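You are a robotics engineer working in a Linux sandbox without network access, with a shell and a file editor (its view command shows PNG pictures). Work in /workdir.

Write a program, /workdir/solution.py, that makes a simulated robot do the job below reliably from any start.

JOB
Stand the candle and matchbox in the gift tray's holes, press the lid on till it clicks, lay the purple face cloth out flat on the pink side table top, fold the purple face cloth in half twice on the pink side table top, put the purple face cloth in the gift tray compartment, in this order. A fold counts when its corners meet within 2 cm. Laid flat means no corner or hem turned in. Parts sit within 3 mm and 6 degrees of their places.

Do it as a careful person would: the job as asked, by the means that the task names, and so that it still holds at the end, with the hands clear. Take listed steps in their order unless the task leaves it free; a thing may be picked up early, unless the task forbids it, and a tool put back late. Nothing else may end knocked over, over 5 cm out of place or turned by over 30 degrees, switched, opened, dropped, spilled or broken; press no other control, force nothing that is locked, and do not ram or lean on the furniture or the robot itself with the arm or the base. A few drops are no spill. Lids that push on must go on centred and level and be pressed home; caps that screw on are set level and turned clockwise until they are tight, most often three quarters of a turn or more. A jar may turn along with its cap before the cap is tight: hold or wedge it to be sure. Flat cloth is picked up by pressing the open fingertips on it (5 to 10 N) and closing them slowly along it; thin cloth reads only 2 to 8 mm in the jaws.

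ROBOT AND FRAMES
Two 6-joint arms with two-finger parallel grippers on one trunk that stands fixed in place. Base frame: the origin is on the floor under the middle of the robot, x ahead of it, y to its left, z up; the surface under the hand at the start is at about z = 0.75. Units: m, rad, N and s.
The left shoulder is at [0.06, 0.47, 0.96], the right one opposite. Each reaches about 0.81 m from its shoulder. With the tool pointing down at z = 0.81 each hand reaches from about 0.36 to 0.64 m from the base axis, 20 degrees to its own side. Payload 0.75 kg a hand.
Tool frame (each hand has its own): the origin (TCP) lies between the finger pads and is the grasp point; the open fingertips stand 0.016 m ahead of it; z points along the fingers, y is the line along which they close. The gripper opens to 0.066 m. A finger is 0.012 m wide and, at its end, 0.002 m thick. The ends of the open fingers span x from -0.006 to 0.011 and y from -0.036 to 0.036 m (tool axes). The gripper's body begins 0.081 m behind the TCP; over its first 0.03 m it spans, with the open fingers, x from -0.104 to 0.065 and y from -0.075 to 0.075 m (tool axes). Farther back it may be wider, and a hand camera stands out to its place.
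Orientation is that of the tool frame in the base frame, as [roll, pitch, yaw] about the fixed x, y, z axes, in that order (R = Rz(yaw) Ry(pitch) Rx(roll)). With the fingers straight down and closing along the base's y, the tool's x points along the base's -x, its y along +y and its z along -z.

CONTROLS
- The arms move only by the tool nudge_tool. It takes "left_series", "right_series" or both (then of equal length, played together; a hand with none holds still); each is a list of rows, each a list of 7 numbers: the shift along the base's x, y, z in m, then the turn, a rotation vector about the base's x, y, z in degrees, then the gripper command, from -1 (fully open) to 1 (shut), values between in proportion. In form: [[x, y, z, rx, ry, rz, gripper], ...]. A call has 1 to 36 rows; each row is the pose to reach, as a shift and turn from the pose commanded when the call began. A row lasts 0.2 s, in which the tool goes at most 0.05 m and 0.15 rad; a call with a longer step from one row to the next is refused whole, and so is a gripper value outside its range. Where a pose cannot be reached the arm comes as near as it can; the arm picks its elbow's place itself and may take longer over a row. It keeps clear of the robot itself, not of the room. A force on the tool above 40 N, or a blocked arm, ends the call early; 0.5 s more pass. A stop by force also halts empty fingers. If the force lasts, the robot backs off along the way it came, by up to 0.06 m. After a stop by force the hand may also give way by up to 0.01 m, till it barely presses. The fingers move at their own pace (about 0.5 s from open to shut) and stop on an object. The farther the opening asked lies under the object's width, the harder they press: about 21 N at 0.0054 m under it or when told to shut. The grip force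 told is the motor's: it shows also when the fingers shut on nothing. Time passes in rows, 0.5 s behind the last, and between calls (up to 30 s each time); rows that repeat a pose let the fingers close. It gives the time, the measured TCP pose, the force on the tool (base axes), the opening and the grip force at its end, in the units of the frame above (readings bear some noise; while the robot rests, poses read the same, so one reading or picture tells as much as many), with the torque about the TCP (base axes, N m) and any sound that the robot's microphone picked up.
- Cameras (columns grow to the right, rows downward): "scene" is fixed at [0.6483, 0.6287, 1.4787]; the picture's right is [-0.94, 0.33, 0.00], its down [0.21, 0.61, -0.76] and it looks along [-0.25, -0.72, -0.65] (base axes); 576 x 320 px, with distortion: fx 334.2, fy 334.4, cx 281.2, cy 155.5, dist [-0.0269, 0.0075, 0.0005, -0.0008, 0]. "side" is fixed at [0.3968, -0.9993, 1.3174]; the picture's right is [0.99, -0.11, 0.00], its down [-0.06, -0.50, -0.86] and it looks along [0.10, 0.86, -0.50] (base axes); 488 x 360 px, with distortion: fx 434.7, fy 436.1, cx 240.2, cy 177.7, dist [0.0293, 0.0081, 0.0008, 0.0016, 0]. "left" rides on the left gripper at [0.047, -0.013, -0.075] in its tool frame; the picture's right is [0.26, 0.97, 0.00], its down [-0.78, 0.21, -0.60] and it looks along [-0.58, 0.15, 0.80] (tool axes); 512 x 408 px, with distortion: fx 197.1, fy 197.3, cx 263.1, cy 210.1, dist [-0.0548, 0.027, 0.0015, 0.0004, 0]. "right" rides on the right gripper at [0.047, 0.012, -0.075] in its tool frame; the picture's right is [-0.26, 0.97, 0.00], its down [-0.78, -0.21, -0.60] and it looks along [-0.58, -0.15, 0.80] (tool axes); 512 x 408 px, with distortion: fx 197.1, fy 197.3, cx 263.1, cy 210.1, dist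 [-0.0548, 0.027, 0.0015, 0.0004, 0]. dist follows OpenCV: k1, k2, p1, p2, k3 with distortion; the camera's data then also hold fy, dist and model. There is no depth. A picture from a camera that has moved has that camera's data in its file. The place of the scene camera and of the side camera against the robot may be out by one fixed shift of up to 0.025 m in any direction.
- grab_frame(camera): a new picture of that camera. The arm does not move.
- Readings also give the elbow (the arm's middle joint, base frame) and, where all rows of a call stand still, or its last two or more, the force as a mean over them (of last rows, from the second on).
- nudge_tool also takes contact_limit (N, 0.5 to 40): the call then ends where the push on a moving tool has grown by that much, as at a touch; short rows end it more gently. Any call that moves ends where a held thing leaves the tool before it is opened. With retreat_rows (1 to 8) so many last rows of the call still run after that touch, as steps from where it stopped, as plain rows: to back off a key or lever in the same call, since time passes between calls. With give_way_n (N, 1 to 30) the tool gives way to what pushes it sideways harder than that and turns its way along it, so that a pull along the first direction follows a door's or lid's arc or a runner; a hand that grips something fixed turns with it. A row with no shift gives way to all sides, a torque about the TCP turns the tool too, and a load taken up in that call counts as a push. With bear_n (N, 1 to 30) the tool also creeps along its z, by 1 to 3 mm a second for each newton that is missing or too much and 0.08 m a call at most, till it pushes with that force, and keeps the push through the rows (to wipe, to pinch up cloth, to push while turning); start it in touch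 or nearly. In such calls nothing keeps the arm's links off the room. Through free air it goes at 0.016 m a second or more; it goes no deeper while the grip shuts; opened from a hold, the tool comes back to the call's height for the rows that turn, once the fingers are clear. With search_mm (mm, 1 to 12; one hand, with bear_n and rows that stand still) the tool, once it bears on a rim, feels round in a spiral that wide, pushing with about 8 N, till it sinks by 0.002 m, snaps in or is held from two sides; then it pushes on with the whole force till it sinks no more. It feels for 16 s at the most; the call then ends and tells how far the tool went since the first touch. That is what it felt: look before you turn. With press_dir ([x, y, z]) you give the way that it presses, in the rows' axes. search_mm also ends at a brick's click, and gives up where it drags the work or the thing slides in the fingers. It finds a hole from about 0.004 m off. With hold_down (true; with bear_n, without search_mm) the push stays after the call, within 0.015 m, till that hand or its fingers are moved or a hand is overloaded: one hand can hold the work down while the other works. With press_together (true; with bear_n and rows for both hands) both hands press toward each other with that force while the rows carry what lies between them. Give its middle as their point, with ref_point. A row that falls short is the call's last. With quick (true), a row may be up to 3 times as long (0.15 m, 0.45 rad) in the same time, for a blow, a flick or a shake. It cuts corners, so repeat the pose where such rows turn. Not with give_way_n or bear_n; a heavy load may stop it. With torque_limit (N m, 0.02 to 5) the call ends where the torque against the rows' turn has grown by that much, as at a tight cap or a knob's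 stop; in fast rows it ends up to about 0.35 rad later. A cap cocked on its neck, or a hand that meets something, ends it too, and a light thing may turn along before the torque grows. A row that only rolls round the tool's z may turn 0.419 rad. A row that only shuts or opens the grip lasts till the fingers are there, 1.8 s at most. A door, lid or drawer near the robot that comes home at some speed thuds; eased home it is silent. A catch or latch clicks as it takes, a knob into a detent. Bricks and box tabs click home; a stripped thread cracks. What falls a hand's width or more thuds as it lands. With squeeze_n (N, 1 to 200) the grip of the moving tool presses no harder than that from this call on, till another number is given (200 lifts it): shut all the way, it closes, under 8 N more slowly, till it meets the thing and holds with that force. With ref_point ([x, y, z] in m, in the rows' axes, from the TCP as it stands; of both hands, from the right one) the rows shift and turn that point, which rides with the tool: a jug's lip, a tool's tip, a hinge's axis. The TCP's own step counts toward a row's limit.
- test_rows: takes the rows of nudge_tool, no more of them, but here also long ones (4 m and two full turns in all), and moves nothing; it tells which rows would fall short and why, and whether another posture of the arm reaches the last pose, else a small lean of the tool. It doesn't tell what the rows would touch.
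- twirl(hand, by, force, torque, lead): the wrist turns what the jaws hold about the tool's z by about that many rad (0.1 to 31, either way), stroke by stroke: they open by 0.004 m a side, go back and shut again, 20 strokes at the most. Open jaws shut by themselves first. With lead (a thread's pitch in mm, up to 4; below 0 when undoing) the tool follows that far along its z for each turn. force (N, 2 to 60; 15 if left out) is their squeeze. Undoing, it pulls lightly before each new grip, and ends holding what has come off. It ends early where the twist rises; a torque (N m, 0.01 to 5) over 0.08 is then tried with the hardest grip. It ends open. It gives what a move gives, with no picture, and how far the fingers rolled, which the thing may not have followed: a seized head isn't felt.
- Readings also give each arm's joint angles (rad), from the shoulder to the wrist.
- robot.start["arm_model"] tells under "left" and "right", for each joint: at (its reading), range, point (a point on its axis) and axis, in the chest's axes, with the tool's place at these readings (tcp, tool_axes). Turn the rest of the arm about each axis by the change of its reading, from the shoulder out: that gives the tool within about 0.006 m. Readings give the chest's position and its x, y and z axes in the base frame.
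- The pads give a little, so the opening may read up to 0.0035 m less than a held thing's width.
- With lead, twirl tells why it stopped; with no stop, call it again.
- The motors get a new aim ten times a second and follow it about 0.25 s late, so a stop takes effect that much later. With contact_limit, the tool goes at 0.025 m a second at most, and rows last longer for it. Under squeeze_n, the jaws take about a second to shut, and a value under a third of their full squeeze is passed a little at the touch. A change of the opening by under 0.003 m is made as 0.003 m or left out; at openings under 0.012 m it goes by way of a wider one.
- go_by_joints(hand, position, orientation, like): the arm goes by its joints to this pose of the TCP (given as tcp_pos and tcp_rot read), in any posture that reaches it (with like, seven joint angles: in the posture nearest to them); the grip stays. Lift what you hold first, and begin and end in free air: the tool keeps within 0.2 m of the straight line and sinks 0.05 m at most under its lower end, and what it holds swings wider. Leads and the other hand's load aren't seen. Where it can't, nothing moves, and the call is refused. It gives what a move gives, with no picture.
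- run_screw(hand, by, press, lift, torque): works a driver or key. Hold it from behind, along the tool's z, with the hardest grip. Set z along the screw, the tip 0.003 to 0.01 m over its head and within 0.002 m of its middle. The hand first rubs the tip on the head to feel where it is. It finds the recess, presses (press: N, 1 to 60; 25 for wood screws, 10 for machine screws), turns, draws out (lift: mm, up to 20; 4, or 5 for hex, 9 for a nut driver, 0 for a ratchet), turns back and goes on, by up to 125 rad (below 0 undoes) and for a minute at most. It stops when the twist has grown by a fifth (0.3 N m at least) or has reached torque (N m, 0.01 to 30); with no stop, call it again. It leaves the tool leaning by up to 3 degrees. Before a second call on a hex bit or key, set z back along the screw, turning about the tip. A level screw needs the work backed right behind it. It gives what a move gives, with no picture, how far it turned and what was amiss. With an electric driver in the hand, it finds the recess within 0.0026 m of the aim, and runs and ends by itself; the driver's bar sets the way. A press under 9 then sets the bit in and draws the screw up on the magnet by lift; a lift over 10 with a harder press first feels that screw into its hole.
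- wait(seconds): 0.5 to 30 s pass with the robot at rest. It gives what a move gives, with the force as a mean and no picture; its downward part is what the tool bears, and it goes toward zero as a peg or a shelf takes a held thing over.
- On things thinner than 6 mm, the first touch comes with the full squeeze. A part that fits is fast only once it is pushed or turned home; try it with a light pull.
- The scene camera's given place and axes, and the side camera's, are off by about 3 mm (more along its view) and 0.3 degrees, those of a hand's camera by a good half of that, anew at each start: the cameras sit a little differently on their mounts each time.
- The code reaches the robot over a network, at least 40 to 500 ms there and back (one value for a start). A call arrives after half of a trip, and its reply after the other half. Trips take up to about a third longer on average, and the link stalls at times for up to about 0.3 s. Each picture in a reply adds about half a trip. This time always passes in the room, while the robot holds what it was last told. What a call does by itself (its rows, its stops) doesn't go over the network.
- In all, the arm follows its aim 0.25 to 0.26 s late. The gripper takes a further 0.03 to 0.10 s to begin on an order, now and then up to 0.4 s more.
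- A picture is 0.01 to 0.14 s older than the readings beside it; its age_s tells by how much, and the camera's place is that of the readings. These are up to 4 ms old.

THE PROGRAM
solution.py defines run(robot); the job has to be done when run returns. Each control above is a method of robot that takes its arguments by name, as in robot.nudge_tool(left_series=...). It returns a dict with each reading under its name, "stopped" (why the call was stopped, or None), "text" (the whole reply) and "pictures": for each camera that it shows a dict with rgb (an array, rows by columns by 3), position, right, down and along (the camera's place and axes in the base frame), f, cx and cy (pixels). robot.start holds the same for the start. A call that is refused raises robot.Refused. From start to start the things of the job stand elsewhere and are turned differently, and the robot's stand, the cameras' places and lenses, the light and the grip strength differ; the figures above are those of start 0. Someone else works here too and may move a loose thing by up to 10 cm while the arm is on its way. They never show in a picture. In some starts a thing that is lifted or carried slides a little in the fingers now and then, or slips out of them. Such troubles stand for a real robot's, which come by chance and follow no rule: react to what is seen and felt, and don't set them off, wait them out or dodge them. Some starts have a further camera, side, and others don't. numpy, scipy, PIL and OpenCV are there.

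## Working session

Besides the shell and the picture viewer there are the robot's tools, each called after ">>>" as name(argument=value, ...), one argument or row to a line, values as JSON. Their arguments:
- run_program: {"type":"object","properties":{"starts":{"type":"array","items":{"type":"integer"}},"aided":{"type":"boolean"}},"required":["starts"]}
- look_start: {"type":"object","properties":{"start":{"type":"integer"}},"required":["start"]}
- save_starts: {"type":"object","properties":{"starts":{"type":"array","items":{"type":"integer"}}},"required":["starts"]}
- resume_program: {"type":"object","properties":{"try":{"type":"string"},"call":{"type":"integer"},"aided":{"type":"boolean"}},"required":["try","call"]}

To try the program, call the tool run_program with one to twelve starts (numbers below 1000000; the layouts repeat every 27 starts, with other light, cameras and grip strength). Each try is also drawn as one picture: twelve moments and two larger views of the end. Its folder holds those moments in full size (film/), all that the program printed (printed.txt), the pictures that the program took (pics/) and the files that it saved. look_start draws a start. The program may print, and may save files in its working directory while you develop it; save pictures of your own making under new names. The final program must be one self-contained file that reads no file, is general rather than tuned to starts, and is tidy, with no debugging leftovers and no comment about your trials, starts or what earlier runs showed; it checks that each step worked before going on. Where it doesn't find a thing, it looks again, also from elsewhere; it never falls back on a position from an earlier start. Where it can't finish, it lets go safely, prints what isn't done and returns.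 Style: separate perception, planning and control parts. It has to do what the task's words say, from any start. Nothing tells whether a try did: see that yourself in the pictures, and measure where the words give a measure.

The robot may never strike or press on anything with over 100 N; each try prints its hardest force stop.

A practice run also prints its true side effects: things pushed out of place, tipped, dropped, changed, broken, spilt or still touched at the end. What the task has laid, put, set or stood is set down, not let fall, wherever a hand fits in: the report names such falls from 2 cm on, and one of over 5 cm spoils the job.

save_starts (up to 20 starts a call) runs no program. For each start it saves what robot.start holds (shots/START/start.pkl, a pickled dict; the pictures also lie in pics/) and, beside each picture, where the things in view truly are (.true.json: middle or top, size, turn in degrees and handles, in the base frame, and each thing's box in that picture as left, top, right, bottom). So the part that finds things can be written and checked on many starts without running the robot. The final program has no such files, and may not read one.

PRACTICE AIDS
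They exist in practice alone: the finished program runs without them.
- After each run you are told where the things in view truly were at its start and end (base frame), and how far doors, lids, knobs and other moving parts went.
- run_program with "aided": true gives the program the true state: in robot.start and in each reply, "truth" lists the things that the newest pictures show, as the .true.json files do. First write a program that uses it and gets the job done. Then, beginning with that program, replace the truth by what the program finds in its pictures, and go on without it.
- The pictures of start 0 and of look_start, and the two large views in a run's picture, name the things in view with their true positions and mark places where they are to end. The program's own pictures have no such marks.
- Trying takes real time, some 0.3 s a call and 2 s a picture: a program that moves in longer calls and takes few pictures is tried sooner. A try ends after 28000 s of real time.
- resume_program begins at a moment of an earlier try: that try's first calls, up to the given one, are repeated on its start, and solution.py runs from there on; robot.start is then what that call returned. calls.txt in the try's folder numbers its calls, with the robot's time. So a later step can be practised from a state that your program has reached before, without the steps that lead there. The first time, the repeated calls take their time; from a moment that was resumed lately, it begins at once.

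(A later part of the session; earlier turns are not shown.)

View /workdir/dev/m.png

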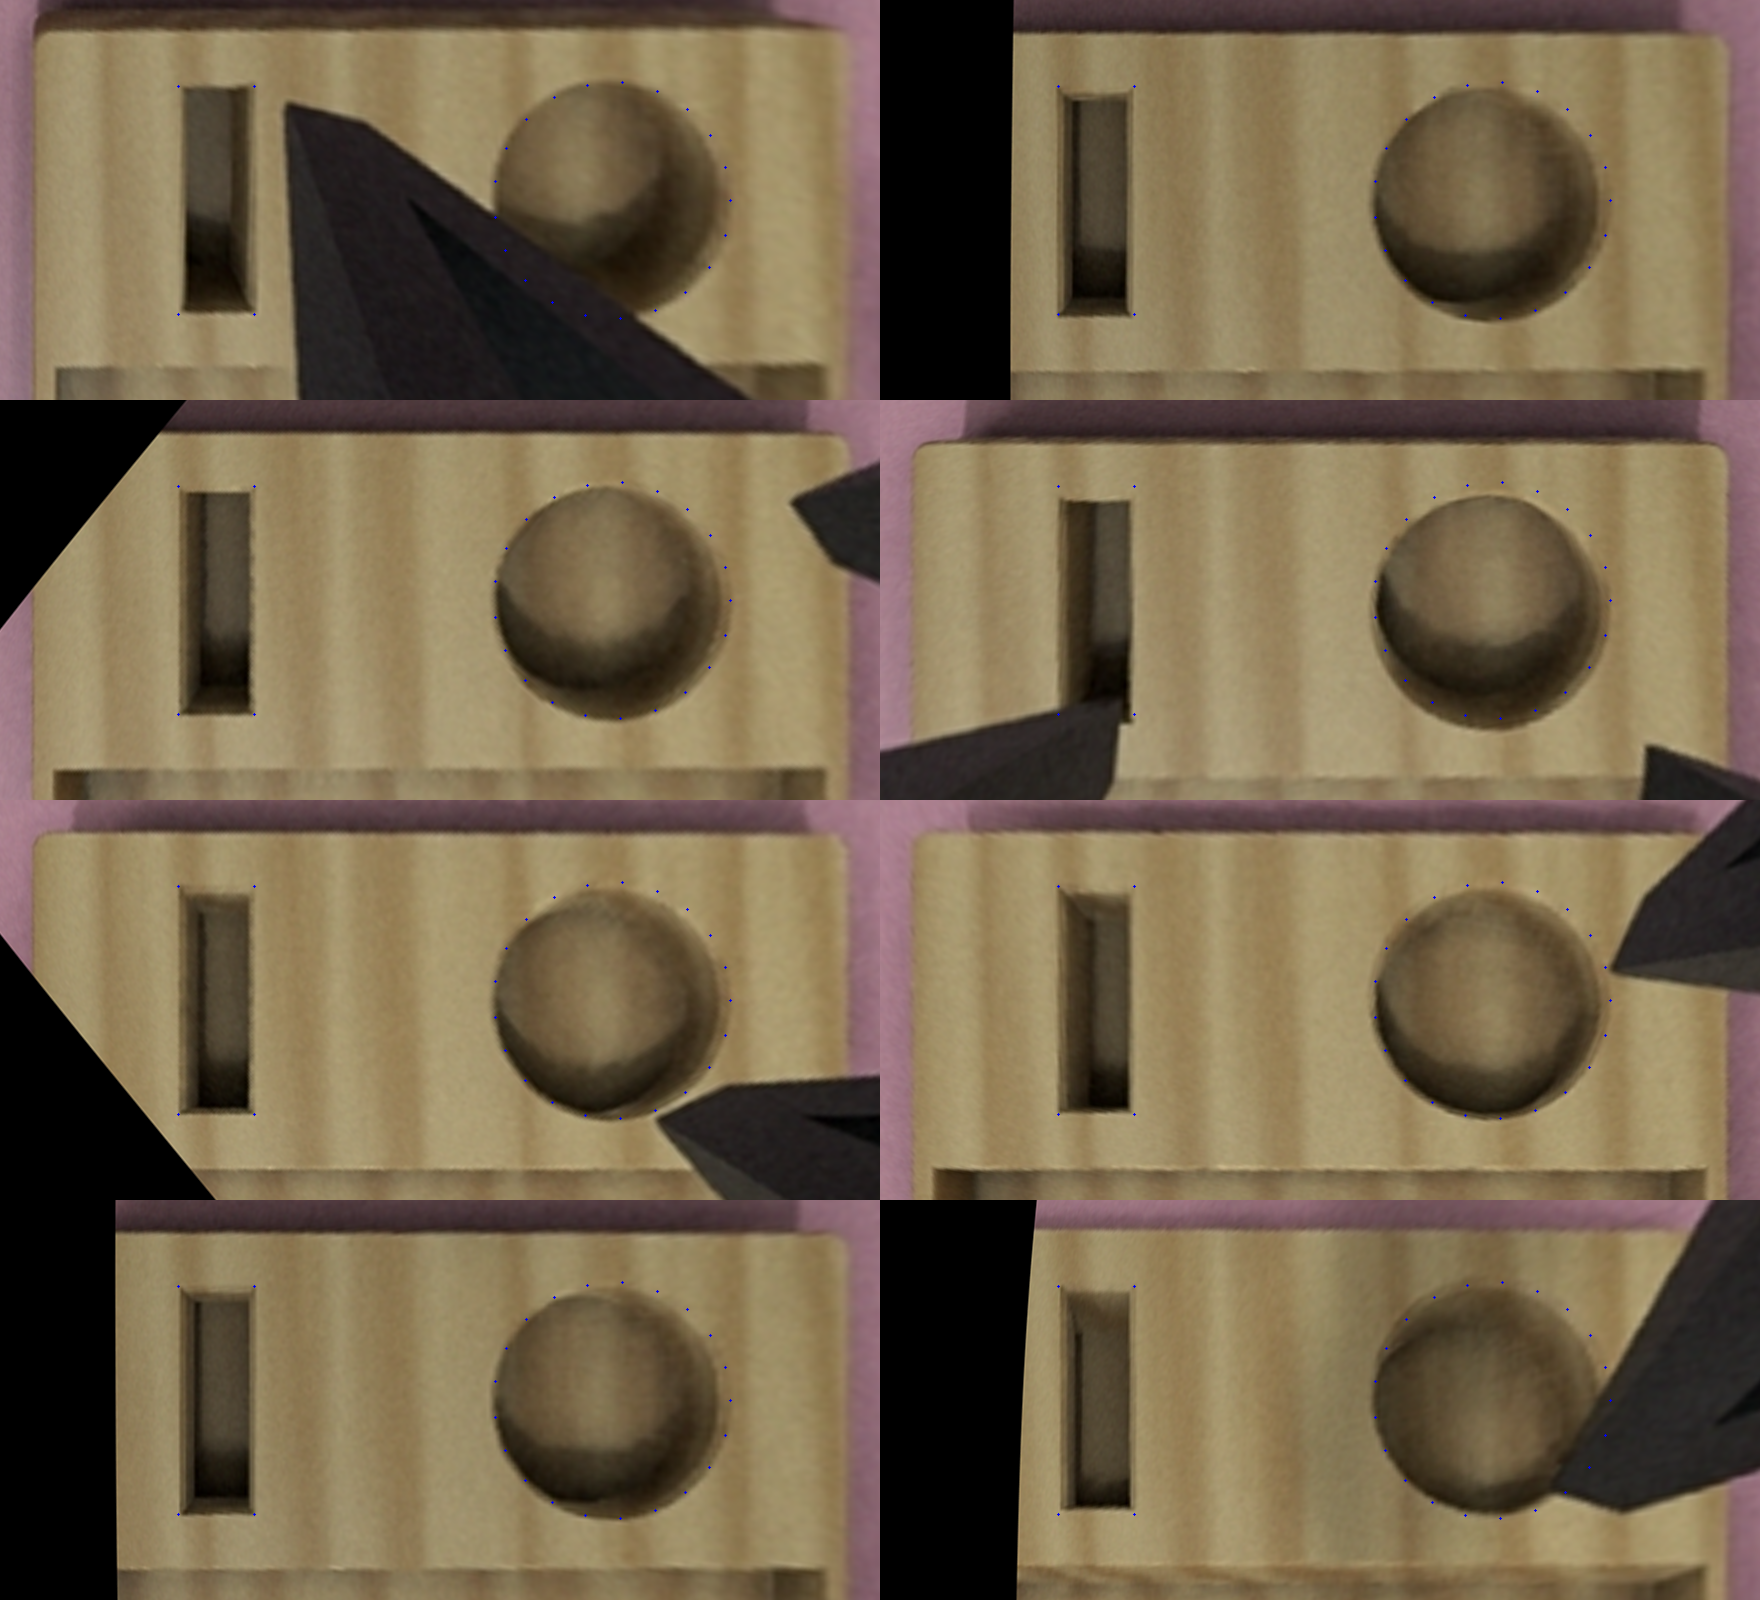

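View /workdir/dev/m2.png

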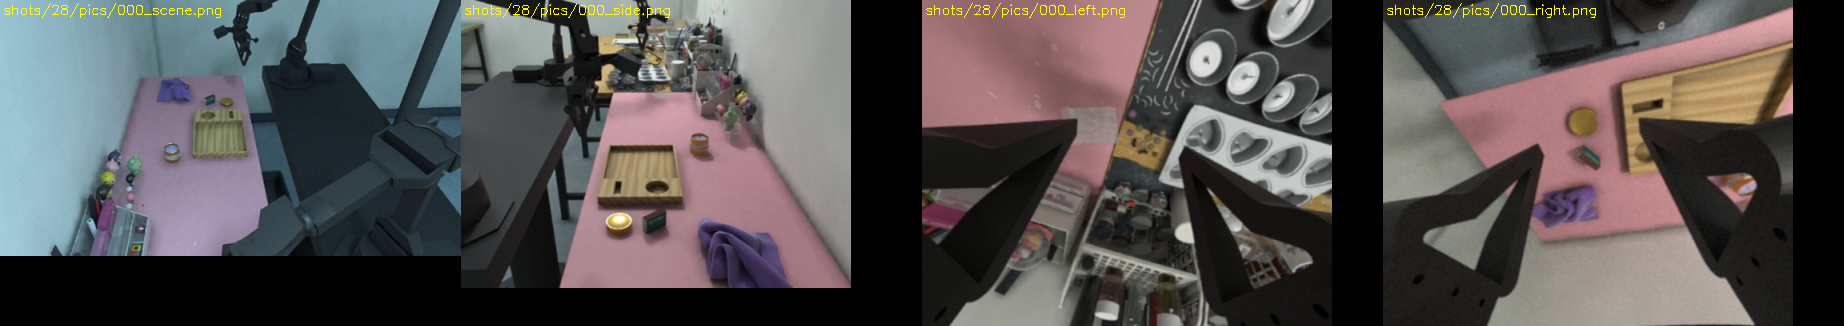

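```bash
cd /workdir; ls; ls dev dev/src runs; cat dev/src/10_base.py
```

```text
dev
pics
runs
shots
solution.py
start0
dev:
cal.pkl
e1.py
explib.py
geo0.py
layouts.png
m.png
m2.png
mont.py
src
summ.py
summ2.py
t1.py
t10.py
t11.py
t2.py
t3.py
t4.py
t5.py
t6.py
t7.py
t8.py
t9.py

dev/src:
10_base.py
20_view.py

runs:
003_start0
004_start0
004_start2
004_start8
"""Pack a gift tray with two arms: candle, matchbox, lid, then a flattened and folded face cloth.

The file has four parts: geometry, perception, control and planning. The motors' readings are a
few degrees out, so every hand picture is also used to calibrate its arm against the edges of the
table and the tray. Planning and control work in these corrected poses (4 x 4 matrices, base frame).
"""
from dataclasses import dataclass

import cv2
import numpy as np
from scipy.ndimage import gaussian_filter1d, map_coordinates
from scipy.spatial.transform import Rotation

# Sizes of the things, in metres. The tray's frame has its y towards the compartment.
TABLE_Z = 0.75
TABLE_HALF = np.array([0.2575, 0.609])
TRAY_HALF = np.array([0.102, 0.141])
TRAY_HEIGHT = 0.0237
TRAY_FLOOR = 0.005
ROUND_HOLE = np.array([0.043, -0.098])
SLOT = np.array([-0.056, -0.098])
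COMPARTMENT = np.array([0.0, 0.039])
COMPARTMENT_HALF = 0.095
CLOTH_SIDE = 0.25

# The gripper, in its tool frame. A finger's outline is given for zero opening: both corners of
# its tip and a point on each of the two edges that lead back from them.
FULL_OPENING = 0.066
FINGERTIP = np.array([0.003, 0.0, 0.016])
FINGER_OUTLINE = np.array([[8.25, 0.62, 17.96], [-0.64, -0.5, 14.93],
                           [18.75, 18.47, -29.87], [-17.28, 4.18, -30.08]]) / 1000
SIDES = ("left", "right")
UP = np.array([0.0, 0.0, 1.0])


class Unfinished(Exception):
    """A step cannot be completed."""


# ======================================================================================
# Geometry
# ======================================================================================

def unit(vector):
    return vector / (np.linalg.norm(vector, axis=-1, keepdims=True) + 1e-12)


def heading(angle):
    return np.array([np.cos(angle), np.sin(angle)])


def bearing(vector):
    return np.arctan2(vector[1], vector[0])


def wrap(angle, period=2 * np.pi):
    return (angle + period / 2) % period - period / 2


def at_height(xy, height=0.0):
    """Points of the plan, raised to a height over the table."""
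    xy = np.asarray(xy, float)[..., :2]
    return np.concatenate([xy, np.full(xy.shape[:-1] + (1,), TABLE_Z + height)], axis=-1)


def turn(rotvec):
    return cv2.Rodrigues(np.asarray(rotvec, float))[0]


def rotvec_of(matrix):
    return Rotation.from_matrix(matrix[:3, :3]).as_rotvec()


def frame(rotation=np.eye(3), origin=(0, 0, 0)):
    pose = np.eye(4)
    pose[:3, :3], pose[:3, 3] = rotation, origin
    return pose


def invert(pose):
    return frame(pose[:3, :3].T, -pose[:3, :3].T @ pose[:3, 3])


def carry(pose, points):
    return np.asarray(points) @ pose[:3, :3].T + pose[:3, 3]


def shifted(pose, shift):
    return frame(pose[:3, :3], pose[:3, 3] + shift)


def twisted(pose, twist):
    """The pose shifted by twist[:3] and turned about its own origin by twist[3:]."""
    return frame(turn(twist[3:]) @ pose[:3, :3], pose[:3, 3] + twist[:3])


def twist_between(start, end):
    return np.r_[end[:3, 3] - start[:3, 3], rotvec_of(end[:3, :3] @ start[:3, :3].T)]


def on_table(x, y, yaw):
    return frame(turn(UP * yaw), (x, y, TABLE_Z))


def rectangle(half):
    return np.array([[-1, -1], [1, -1], [1, 1], [-1, 1]]) * np.asarray(half, float)


def hand_pose(tip, yaw, lean=0.0, towards=None):
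    """Tool pose with the fingertips at tip, pointing down and leaning towards a bearing.

    The hand's camera looks along the yaw, and the jaws close across it.
    """
    axis = np.r_[heading((yaw if towards is None else towards) - np.pi / 2), 0]
    rotation = turn(axis * lean) @ turn(UP * yaw) @ np.diag([-1.0, 1.0, -1.0])
    return frame(rotation, np.asarray(tip) - rotation @ FINGERTIP)


class Linkage:
    """Kinematics of one arm."""

    def __init__(self, model, chest):
        self.real = np.any(model["axis"], axis=1)
        self.zero = np.array(model["at"])[self.real]
        self.limits = np.array(model["range"])[self.real]
        self.axes = unit(np.array(model["axis"])[self.real]) @ chest[:3, :3].T
        self.points = carry(chest, np.array(model["point"])[self.real])
        axes = Rotation.from_matrix(np.transpose(model["tool_axes"])).as_matrix()
        self.tool = chest @ frame(axes, model["tcp"])
        self.shoulder = self.points[1]

    def forward(self, angles):
        """Tool pose, its Jacobian and the joints' places."""
        pose, axes, points = np.eye(4), [], []
        for axis, point, angle in zip(self.axes, self.points, angles - self.zero):
            axes.append(pose[:3, :3] @ axis)
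            points.append(carry(pose, point))
            rotation = turn(axis * angle)
            pose = pose @ frame(rotation, point - rotation @ point)
        pose, axes, points = pose @ self.tool, np.array(axes), np.array(points)
        return pose, np.r_[np.cross(axes, pose[:3, 3] - points).T, axes.T], points

    def inverse(self, pose, angles):
        """Joint angles for a pose, found from nearby ones."""
        for _ in range(25):
            now, jacobian, _ = self.forward(angles)
            error = twist_between(now, pose)
            if np.linalg.norm(error) < 2e-4:
                break
            step = np.linalg.solve(jacobian.T @ jacobian + 2e-4 * np.eye(6), jacobian.T @ error)
            angles = np.clip(angles + step / max(1, np.abs(step).max() / 0.5), *self.limits.T)
        return angles

    def stretch(self, pose):
        """Distance from the shoulder to the wrist that a tool pose needs."""
        wrist = carry(pose @ invert(self.tool), self.points[4])
        return np.linalg.norm(wrist - self.shoulder)

    def azimuth(self, point):
        return bearing(np.asarray(point)[:2] - self.shoulder[:2])
```

```bash
cd /workdir; cat dev/src/20_view.py
```

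```text
# ======================================================================================
# Perception
# ======================================================================================

# Colours are held as log(red / green), log(blue / green) and log(brightness).
PINK = np.array([0.30, 0.05])
WOOD_EDGE = np.array([0.0, 1.0, 0.0])
TABLE_EDGE = np.array([-1.0, 0.0, 0.0])
FINGER_EDGE = np.array([0.0, 0.0, 0.5])


def camera_pose(picture):
    axes = np.transpose([picture["right"], picture["down"], picture["along"]])
    return frame(Rotation.from_matrix(axes).as_matrix(), picture["position"])


def grown(mask, radius):
    disc = cv2.getStructuringElement(cv2.MORPH_ELLIPSE, (2 * radius + 1,) * 2)
    return cv2.dilate(mask.astype(np.uint8), disc) > 0


def shrunk(mask, radius):
    return ~grown(~mask, radius)


def blobs(mask, least):
    """Connected regions of at least that many pixels, the largest first."""
    count, labels, stats, _ = cv2.connectedComponentsWithStats(mask.astype(np.uint8))
    areas = stats[:, cv2.CC_STAT_AREA]
    return [labels == k for k in sorted(range(1, count), key=lambda k: -areas[k]) if areas[k] >= least]


def sample(image, uv, outside=None):
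    mode = dict(mode="nearest") if outside is None else dict(mode="constant", cval=outside)
    return map_coordinates(image, [uv[..., 1], uv[..., 0]], order=1, output=np.float32, **mode)


class View:
    """A picture with its camera: projection, colour classes and edge search."""

    def __init__(self, picture):
        self.rgb = np.asarray(picture["rgb"])
        self.pose = camera_pose(picture)
        self.focal = np.array([picture["f"], picture.get("fy", picture["f"])])
        self.centre = np.array([picture["cx"], picture["cy"]])
        self.distortion = np.array(picture.get("dist", np.zeros(5)), float)
        self.hidden = np.zeros(self.rgb.shape[:2], bool)
        red, green, blue = cv2.split(cv2.GaussianBlur(self.rgb.astype(np.float32), (0, 0), 0.7) + 6)
        self.colour = np.array([np.log(red / green), np.log(blue / green), np.log((red + green + blue) / 3)])
        table = (self.colour[0] > 0.18) & (np.abs(self.colour[1] - 0.07) < 0.17) & (red > 90)
        if table.mean() > 0.03:
            self.colour[:2] += (PINK - np.median(self.colour[:2, table], axis=1))[:, None, None]
            self.colour[2] -= np.median(self.colour[2, table])
        else:
            self.colour[2] -= np.log(160)
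        redness, blueness, light = self.colour
        self.dark = light < -1.2
        self.pink = (redness > 0.19) & (np.abs(blueness - PINK[1]) < 0.12) & ~self.dark
        self.yellow = (blueness < -0.2) & (redness > 0) & (light > -1.5)
        self.purple = (blueness - redness > 0.0) & (blueness > 0.2) & (redness > 0.04)

    def project(self, points):
        local = carry(invert(self.pose), points)
        x, y = np.moveaxis(local[..., :2] / np.maximum(local[..., 2:], 1e-3), -1, 0)
        k1, k2, p1, p2, k3 = self.distortion
        r2 = np.minimum(x * x + y * y, 3.5)
        radial = 1 + r2 * (k1 + r2 * (k2 + r2 * k3))
        bent = np.stack([x * radial + 2 * p1 * x * y + p2 * (r2 + 2 * x * x),
                         y * radial + 2 * p2 * x * y + p1 * (r2 + 2 * y * y)], axis=-1)
        return np.clip(bent * self.focal + self.centre, -5000, 5000)

    def ground(self, uv, height=0.0):
        """Where the rays through these pixels meet a level plane over the table."""
        matrix = np.array([[self.focal[0], 0, self.centre[0]], [0, self.focal[1], self.centre[1]], [0, 0, 1]])
        flat = cv2.undistortPointsIter(np.asarray(uv, float).reshape(-1, 1, 2), matrix, self.distortion,
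                                       None, None, (cv2.TERM_CRITERIA_COUNT, 20, 0))[:, 0]
        rays = np.c_[flat, np.ones(len(flat))] @ self.pose[:3, :3].T
        return self.pose[:3, 3] + rays * (TABLE_Z + height - self.pose[2, 3]) / np.minimum(rays[:, 2:], -1e-3)

    def sees(self, points):
        return sample(self.hidden, self.project(points), outside=1) < 0.5

    def region(self, outline):
        """Mask of the pixels inside a closed outline in space."""
        ends = np.roll(outline, -1, axis=0)
        dense = np.concatenate([np.linspace(a, b, 24, endpoint=False) for a, b in zip(outline, ends)])
        mask = np.zeros(self.hidden.shape, np.uint8)
        return cv2.fillPoly(mask, [np.round(self.project(dense)).astype(np.int32)], 1) > 0

    def slopes(self, points, normals):
        """How far each point's image moves along its normal, per metre along x, y and z."""
        moved = self.project(points[:, None] + 1e-5 * np.eye(3)) - self.project(points)[:, None]
        return np.einsum("nkj,nj->nk", moved, normals) / 1e-5

    def normals(self, points, tangents, outwards):
        """Image normals of edges, pointing to the given side."""
        uv = self.project(points)
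        along = unit(self.project(points + 1e-4 * tangents) - uv)
        normals = np.c_[along[:, 1], -along[:, 0]]
        return normals * np.sign(np.sum((self.project(points + 1e-4 * outwards) - uv) * normals, axis=1))[:, None]

    def find_edges(self, points, normals, radius, contrast=None):
        """The strongest colour step near each point, along its normal, and whether there is one.

        contrast is the way that the colour changes outwards; without it any change counts.
        """
        steps = np.arange(-radius - 2.5, radius + 2.6, 0.5)
        uv = self.project(points)
        lines = uv[:, None] + steps[None, :, None] * normals[:, None]
        across = np.c_[normals[:, 1], -normals[:, 0]][:, None]
        profiles = np.array([sum(sample(channel, lines + k * across) for k in (-1.2, 0, 1.2)) / 3
                             for channel in self.colour])
        change = 2 * gaussian_filter1d(profiles, 1.6, axis=2, order=1, mode="nearest")
        if contrast is None:
            strength = np.sqrt(change[0] ** 2 + change[1] ** 2 + (0.3 * change[2]) ** 2)
        else:
            strength = np.einsum("knm,nk->nm", change, np.broadcast_to(contrast, (len(points), 3)))
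        strength[sample(self.hidden, lines, outside=1) > 0] = 0
        rank = strength * np.exp(-0.5 * (steps / (1.5 * radius)) ** 2)
        best = 4 + np.argmax(rank[:, 4:-4], axis=1)
        before, peak, after = (strength[np.arange(len(best)), best + k] for k in (-1, 0, 1))
        found = (peak > 0.03) & (np.minimum(before, after) > 0) & (peak > 0.97 * np.maximum(before, after))
        offset = steps[best] + 0.5 * np.clip(0.5 * (before - after) / (before - 2 * peak + after - 1e-9), -1, 1)
        return uv + offset[:, None] * normals, found


def robust_weights(errors, scale):
    return 1 / (1 + (errors / scale) ** 2) ** 2


def finger_outlines(opening):
    return [FINGER_OUTLINE * [1, sign, 1] + [0, sign * opening / 2, 0] for sign in (1, -1)]


def finger_mask(view, mount, opening):
    """Pixels that the hand's own fingers may cover."""
    pose, view.pose = view.pose, mount
    mask = np.zeros(view.hidden.shape, np.uint8)
    for outline in finger_outlines(opening):
        outer, inner, outer_back, inner_back = view.project(outline)
        far = [outer + 900 * unit(outer_back - outer), inner + 900 * unit(inner_back - inner)]
        cv2.fillPoly(mask, [np.round([inner, outer] + far).astype(np.int32)], 1)
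    view.pose = pose
    below = np.arange(len(mask))[:, None] > outer[1] - 12
    return grown((mask > 0) | (view.dark & below & grown(mask, 40)), 3)


def fit_mount(picture, mount, opening):
    """The camera's pose in the tool frame, corrected by where it sees the fingers."""
    view = View(picture)
    points, tangents, outwards = [], [], []
    for outline in finger_outlines(opening):
        for a, b, count in ((0, 2, 12), (0, 1, 4), (1, 3, 12)):
            points += list(outline[a] + np.linspace(0.2, 0.75, count)[:, None] * (outline[b] - outline[a]))
            tangents += [outline[b] - outline[a]] * count
        outwards += list(points[len(outwards):] - outline.mean(axis=0))
    points, tangents, outwards = np.array(points), np.array(tangents), np.array(outwards)
    view.colour[2] = 2 * np.exp(view.colour[2])
    shift = np.zeros(3)
    for radius in (14, 14, 7, 3, 2):
        view.pose = shifted(mount, shift)
        normals = view.normals(points, tangents, outwards)
        edges, found = view.find_edges(points, normals, radius, FINGER_EDGE)
        for _ in range(3):
            view.pose = shifted(mount, shift)
            errors = np.sum((view.project(points) - edges) * normals, axis=1)
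            slopes = -view.slopes(points, normals)
            weighted = slopes.T * found * robust_weights(errors, radius / 1.5)
            prior = np.eye(3) / 0.002 ** 2
            shift = shift - np.linalg.solve(weighted @ slopes + prior, weighted @ errors + prior @ shift)
    return shifted(mount, shift)


def find_rectangle(views, inside, half, height, yaws):
    """Rough x, y and yaw of a rectangle from masks of its colour in several views."""
    cell = 0.008
    xs, ys = np.arange(-0.1, 1.3, cell), np.arange(-1.1, 1.1, cell)
    grid = at_height(np.stack(np.meshgrid(xs, ys, indexing="ij"), axis=-1), height)
    votes = np.zeros(grid.shape[:2], np.float32)
    for view, mask in zip(views, inside):
        known = ~view.hidden & ~view.dark
        votes += sample(np.where(mask, 1.0, -1.0) * known, view.project(grid), outside=0)
    votes = np.clip(votes, -1, 1)
    reach = np.arange(-np.ceil(np.hypot(*half) / cell) - 4, np.ceil(np.hypot(*half) / cell) + 5) * cell
    offsets = np.stack(np.meshgrid(reach, reach, indexing="ij"), axis=-1)
    best = (-np.inf, None)
    for yaw in yaws:
        beyond = np.max(np.abs(offsets @ turn(UP * yaw)[:2, :2]) - half, axis=-1)
        kernel = np.where(beyond < 0, 1.0, np.where(beyond < 0.03, -1.0, 0.0)) * (beyond > -0.06)
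        score = cv2.filter2D(votes, -1, kernel.astype(np.float32), borderType=cv2.BORDER_CONSTANT)
        i, j = np.unravel_index(np.argmax(score), score.shape)
        best = max(best, (score[i, j] / np.abs(kernel).sum(), (xs[i], ys[j], yaw)), key=lambda b: b[0])
    return np.array(best[1]) if best[0] > 0.25 else None


class World:
    """Kalman filter over both arms' joint errors and the places of the table and the tray.

    An arm's error is a fixed offset per joint, a sag that grows with each joint's load, and
    some play that is forgotten as the joints move.
    """

    ARM = {"left": np.arange(0, 15), "right": np.arange(15, 30)}
    TABLE, TRAY = np.arange(30, 33), np.arange(33, 36)
    OFFSET_SD = np.array([0.02, 0.025, 0.03, 0.05, 0.05, 0.06])
    SAG_SD = np.array([0.008, 0.008, 0.006])
    PLAY_SD = np.array([0.0022, 0.0025, 0.003, 0.004, 0.004, 0.004])

    def __init__(self, start):
        chest = frame(np.transpose(start["chest axes"]), start["chest position"])
        self.linkage = {side: Linkage(start["arm_model"][side], chest) for side in SIDES}
        self.state, self.covariance = np.zeros(36), np.eye(36)
        self.angles, self.reading, self.opening, self.told_mount, self.mount = {}, {}, {}, {}, {}
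        for side in SIDES:
            index = self.ARM[side]
            self.covariance[index, index] = np.r_[self.OFFSET_SD, self.SAG_SD, self.PLAY_SD] ** 2
        self.take_readings(start)
        for side in SIDES:
            self._assume_small_tip_error(side)
            picture = start["pictures"][side]
            self.told_mount[side] = invert(self.reading[side]) @ camera_pose(picture)
            self.mount[side] = fit_mount(picture, self.told_mount[side], self.opening[side])

    def _assume_small_tip_error(self, side):
        effect = np.zeros((3, 36))
        effect[:, self.ARM[side]] = self._corrected(side, self.angles[side], self.reading[side])[1][:3]
        spread = effect @ self.covariance @ effect.T + 0.006 ** 2 * np.eye(3)
        self.covariance -= self.covariance @ effect.T @ np.linalg.solve(spread, effect @ self.covariance)

    def _corrected(self, side, angles, reading):
        """True tool pose for a reading, and how it depends on the arm's part of the state."""
        linkage = self.linkage[side]
        told, jacobian, joints = linkage.forward(angles)
        wrist_load = np.clip(jacobian[2, 4] / 0.03, -1, 1)
        sag = np.zeros((6, 3))
        sag[[1, 2, 4], [0, 1, 2]] = jacobian[2, 1] / 0.4, jacobian[2, 2] / 0.3, wrist_load
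        basis = np.c_[np.eye(6), sag, np.eye(6)]
        true = linkage.forward(angles + basis @ self.state[self.ARM[side]])[0]
        return true @ invert(told) @ reading, jacobian @ basis

    def take_readings(self, reply):
        for side in SIDES:
            angles = np.array(reply[side + "_joint angles"])[self.linkage[side].real]
            moved = np.abs(angles - self.angles.get(side, angles))
            kept = np.exp(-moved / 0.25) * np.where(moved > 0.0015, 0.85, 0.99)
            play = self.ARM[side][9:]
            self.state[play] *= kept
            self.covariance[play] *= kept[:, None]
            self.covariance[:, play] *= kept
            self.covariance[play, play] += (1 - kept ** 2) * self.PLAY_SD ** 2
            self.angles[side] = angles
            rotation = Rotation.from_euler("xyz", reply[side + "_tcp_rot"]).as_matrix()
            self.reading[side] = frame(rotation, reply[side + "_tcp_pos"])
            self.opening[side] = reply[side + "_width"]

    def tool(self, side):
        return self._corrected(side, self.angles[side], self.reading[side])[0]

    def tip(self, side):
        return carry(self.tool(side), FINGERTIP)

    def reading_for(self, side, pose, angles):
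        """What the arm will read when it truly is at a pose, and its joint angles there."""
        angles = self.linkage[side].inverse(pose, angles)
        return invert(self._corrected(side, angles, pose)[0] @ invert(pose)) @ pose, angles

    @property
    def table(self):
        return on_table(*self.state[self.TABLE])

    @property
    def tray(self):
        return on_table(*self.state[self.TRAY])

    def in_tray(self, xy, height=0.0):
        return carry(self.tray, np.r_[xy, height])

    def table_outline(self, inset=0.0, height=0.0):
        return carry(self.table, np.c_[rectangle(TABLE_HALF - inset), np.full(4, height)])

    def tray_mask(self, view, margin=0.0):
        base = rectangle(TRAY_HALF + margin)
        foot, top = (carry(self.tray, np.c_[base, np.full(4, z)]) for z in (0, TRAY_HEIGHT))
        walls = [np.array([foot[k - 1], foot[k], top[k], top[k - 1]]) for k in range(4)]
        return np.any([view.region(face) for face in [top] + walls], axis=0)

    def guess(self, index, place):
        self.state[index] = place
        self.covariance[index], self.covariance[:, index] = 0, 0
        self.covariance[index, index] = np.array([0.025, 0.025, 0.05]) ** 2

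    def find_table(self, views):
        place = find_rectangle(views, [v.pink | v.yellow | v.purple for v in views], TABLE_HALF, 0.0,
                               np.radians([-6, -3, 0, 3, 6]))
        if place is not None:
            self.guess(self.TABLE, place)
        return place is not None

    def find_tray(self, views):
        over = [v.yellow & v.region(self.table_outline(-0.03)) for v in views]
        place = find_rectangle(views, over, TRAY_HALF, TRAY_HEIGHT / 2, np.radians(np.arange(-90, 90, 5)))
        if place is not None:
            self.guess(self.TRAY, place)
        return place is not None

    def orient_tray(self, view):
        """Turn the tray's frame so that its slot lies where the picture shows one."""
        along = np.linspace(-0.018, 0.018, 7)
        line = np.c_[np.full(7, SLOT[0]), SLOT[1] + along, np.full(7, TRAY_HEIGHT)]
        darkness = []
        for flip in ([1, 1, 1], [-1, -1, 1]):
            inside, beside = (carry(self.tray, (line + [dx, 0, 0]) * flip) for dx in (0, 0.025))
            seen = view.sees(inside).all() and view.sees(beside).all()
            light = [sample(view.colour[2], view.project(points)).mean() for points in (beside, inside)]
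            darkness.append(light[0] - light[1] if seen else 0.0)
        if max(darkness) > 0.2 and darkness[1] > darkness[0]:
            self.state[self.TRAY[2]] = wrap(self.state[self.TRAY[2]] + np.pi)
        return max(darkness) > 0.2

    def _edges(self, camera):
        """Points on the outlines of the tray and the table that a camera can see against their background."""
        rows = []
        for owner, pose, half, spacing in ((1, self.tray, TRAY_HALF, 0.005), (0, self.table, TABLE_HALF, 0.01)):
            eye, corners = carry(invert(pose), camera[:3, 3]), rectangle(half)
            for k, (a, b) in enumerate(zip(corners, np.roll(corners, -1, axis=0))):
                along = unit(b - a)
                out = np.array([along[1], -along[0]])
                outside = (eye[:2] - a) @ out / eye[2]
                if owner and -0.01 < outside < 0.3:
                    continue
                height = TRAY_HEIGHT if owner and outside < 0 else 0.0
                for distance in np.arange(0.01, np.linalg.norm(b - a) - 0.008, spacing):
                    rows.append(np.r_[a + distance * along, height, along, 0, out, 0, owner, 4 * owner + k])
        rows = np.array(rows)
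        on_tray = rows[:, 9] > 0
        for chosen, pose in ((on_tray, self.tray), (~on_tray, self.table)):
            rows[chosen, :3] = carry(pose, rows[chosen, :3])
            rows[chosen, 3:9] = (rows[chosen, 3:9].reshape(-1, 3) @ pose[:3, :3].T).reshape(-1, 6)
        return rows[:, :3], rows[:, 3:6], rows[:, 6:9], on_tray, rows[:, 10].astype(int)

    def hand_view(self, side, picture):
        """A hand's picture as a view, placed by what is known so far."""
        view = View(picture)
        self.reading[side] = view.pose @ invert(self.told_mount[side])
        view.hidden = finger_mask(view, self.mount[side], self.opening[side])
        view.pose = self.tool(side) @ self.mount[side]
        return view

    def register(self, side, view):
        """Correct the state, and so the view's pose, by the edges in a hand's view.

        Sets view.tray_match, the share of the tray's visible outline that is where expected.
        """
        prior_state, prior = self.state.copy(), np.linalg.inv(self.covariance)
        information, view.tray_match = prior, 1.0
        uncertain = np.sqrt(self.covariance.diagonal()[[self.ARM[side][5], self.TRAY[0]]]).max() > 0.015
        for radius in (32, 24, 12, 6, 3, 2) if uncertain else (9, 5, 3, 2):
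            points, tangents, outwards, on_tray, edge = self._edges(view.pose)
            seen = view.sees(points)
            points, tangents, outwards, on_tray, edge = (a[seen] for a in (points, tangents, outwards, on_tray, edge))
            if len(points) < 8:
                return
            normals = view.normals(points, tangents, outwards)
            contrast = np.where(on_tray[:, None], WOOD_EDGE, TABLE_EDGE)
            pixels, found = view.find_edges(points, normals, radius, contrast)
            found &= np.where(on_tray, sample(view.yellow, pixels - 2 * normals) > 0.5,
                              sample(view.pink, pixels - 2.5 * normals) > 0.5)
            found &= sample(view.purple, pixels + 2 * normals) < 0.5
            count = np.bincount(edge, found, 8)[edge]
            variance = 0.4 ** 2 + count * np.where(on_tray, 0.08, 0.25) ** 2 + (radius / 8) ** 2
            local = np.where(on_tray[:, None], carry(invert(self.tray), points), carry(invert(self.table), points))
            for _ in range(3):
                tool, effect = self._corrected(side, self.angles[side], self.reading[side])
                view.pose = tool @ self.mount[side]
                points = np.where(on_tray[:, None], carry(self.tray, local), carry(self.table, local))
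                errors = np.sum((view.project(points) - pixels) * normals, axis=1)
                slopes = view.slopes(points, normals)
                jacobian = np.zeros((len(points), 36))
                jacobian[:, self.ARM[side]] = -np.c_[slopes, np.cross(points - tool[:3, 3], slopes)] @ effect
                for chosen, index in ((on_tray, self.TRAY), (~on_tray, self.TABLE)):
                    spin = np.cross(points - at_height(self.state[index[:2]]), slopes)[:, 2]
                    jacobian[:, index] = np.c_[slopes[:, :2], spin] * chosen[:, None]
                weighted = jacobian.T * found * robust_weights(errors, 0.6 * radius) / variance
                information = prior + weighted @ jacobian
                self.state -= np.linalg.solve(information, weighted @ errors + prior @ (self.state - prior_state))
            view.pose = self.tool(side) @ self.mount[side]
        self.covariance = np.linalg.inv(information)
        self.covariance[self.TRAY, self.TRAY] += np.array([1e-4, 1e-4, 5e-4]) ** 2
        free = on_tray & (sample(grown(view.purple, 3), view.project(points)) < 0.5)
        if free.sum() > 25:
            view.tray_match = np.mean((found & (np.abs(errors) < 1.2))[free])
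```

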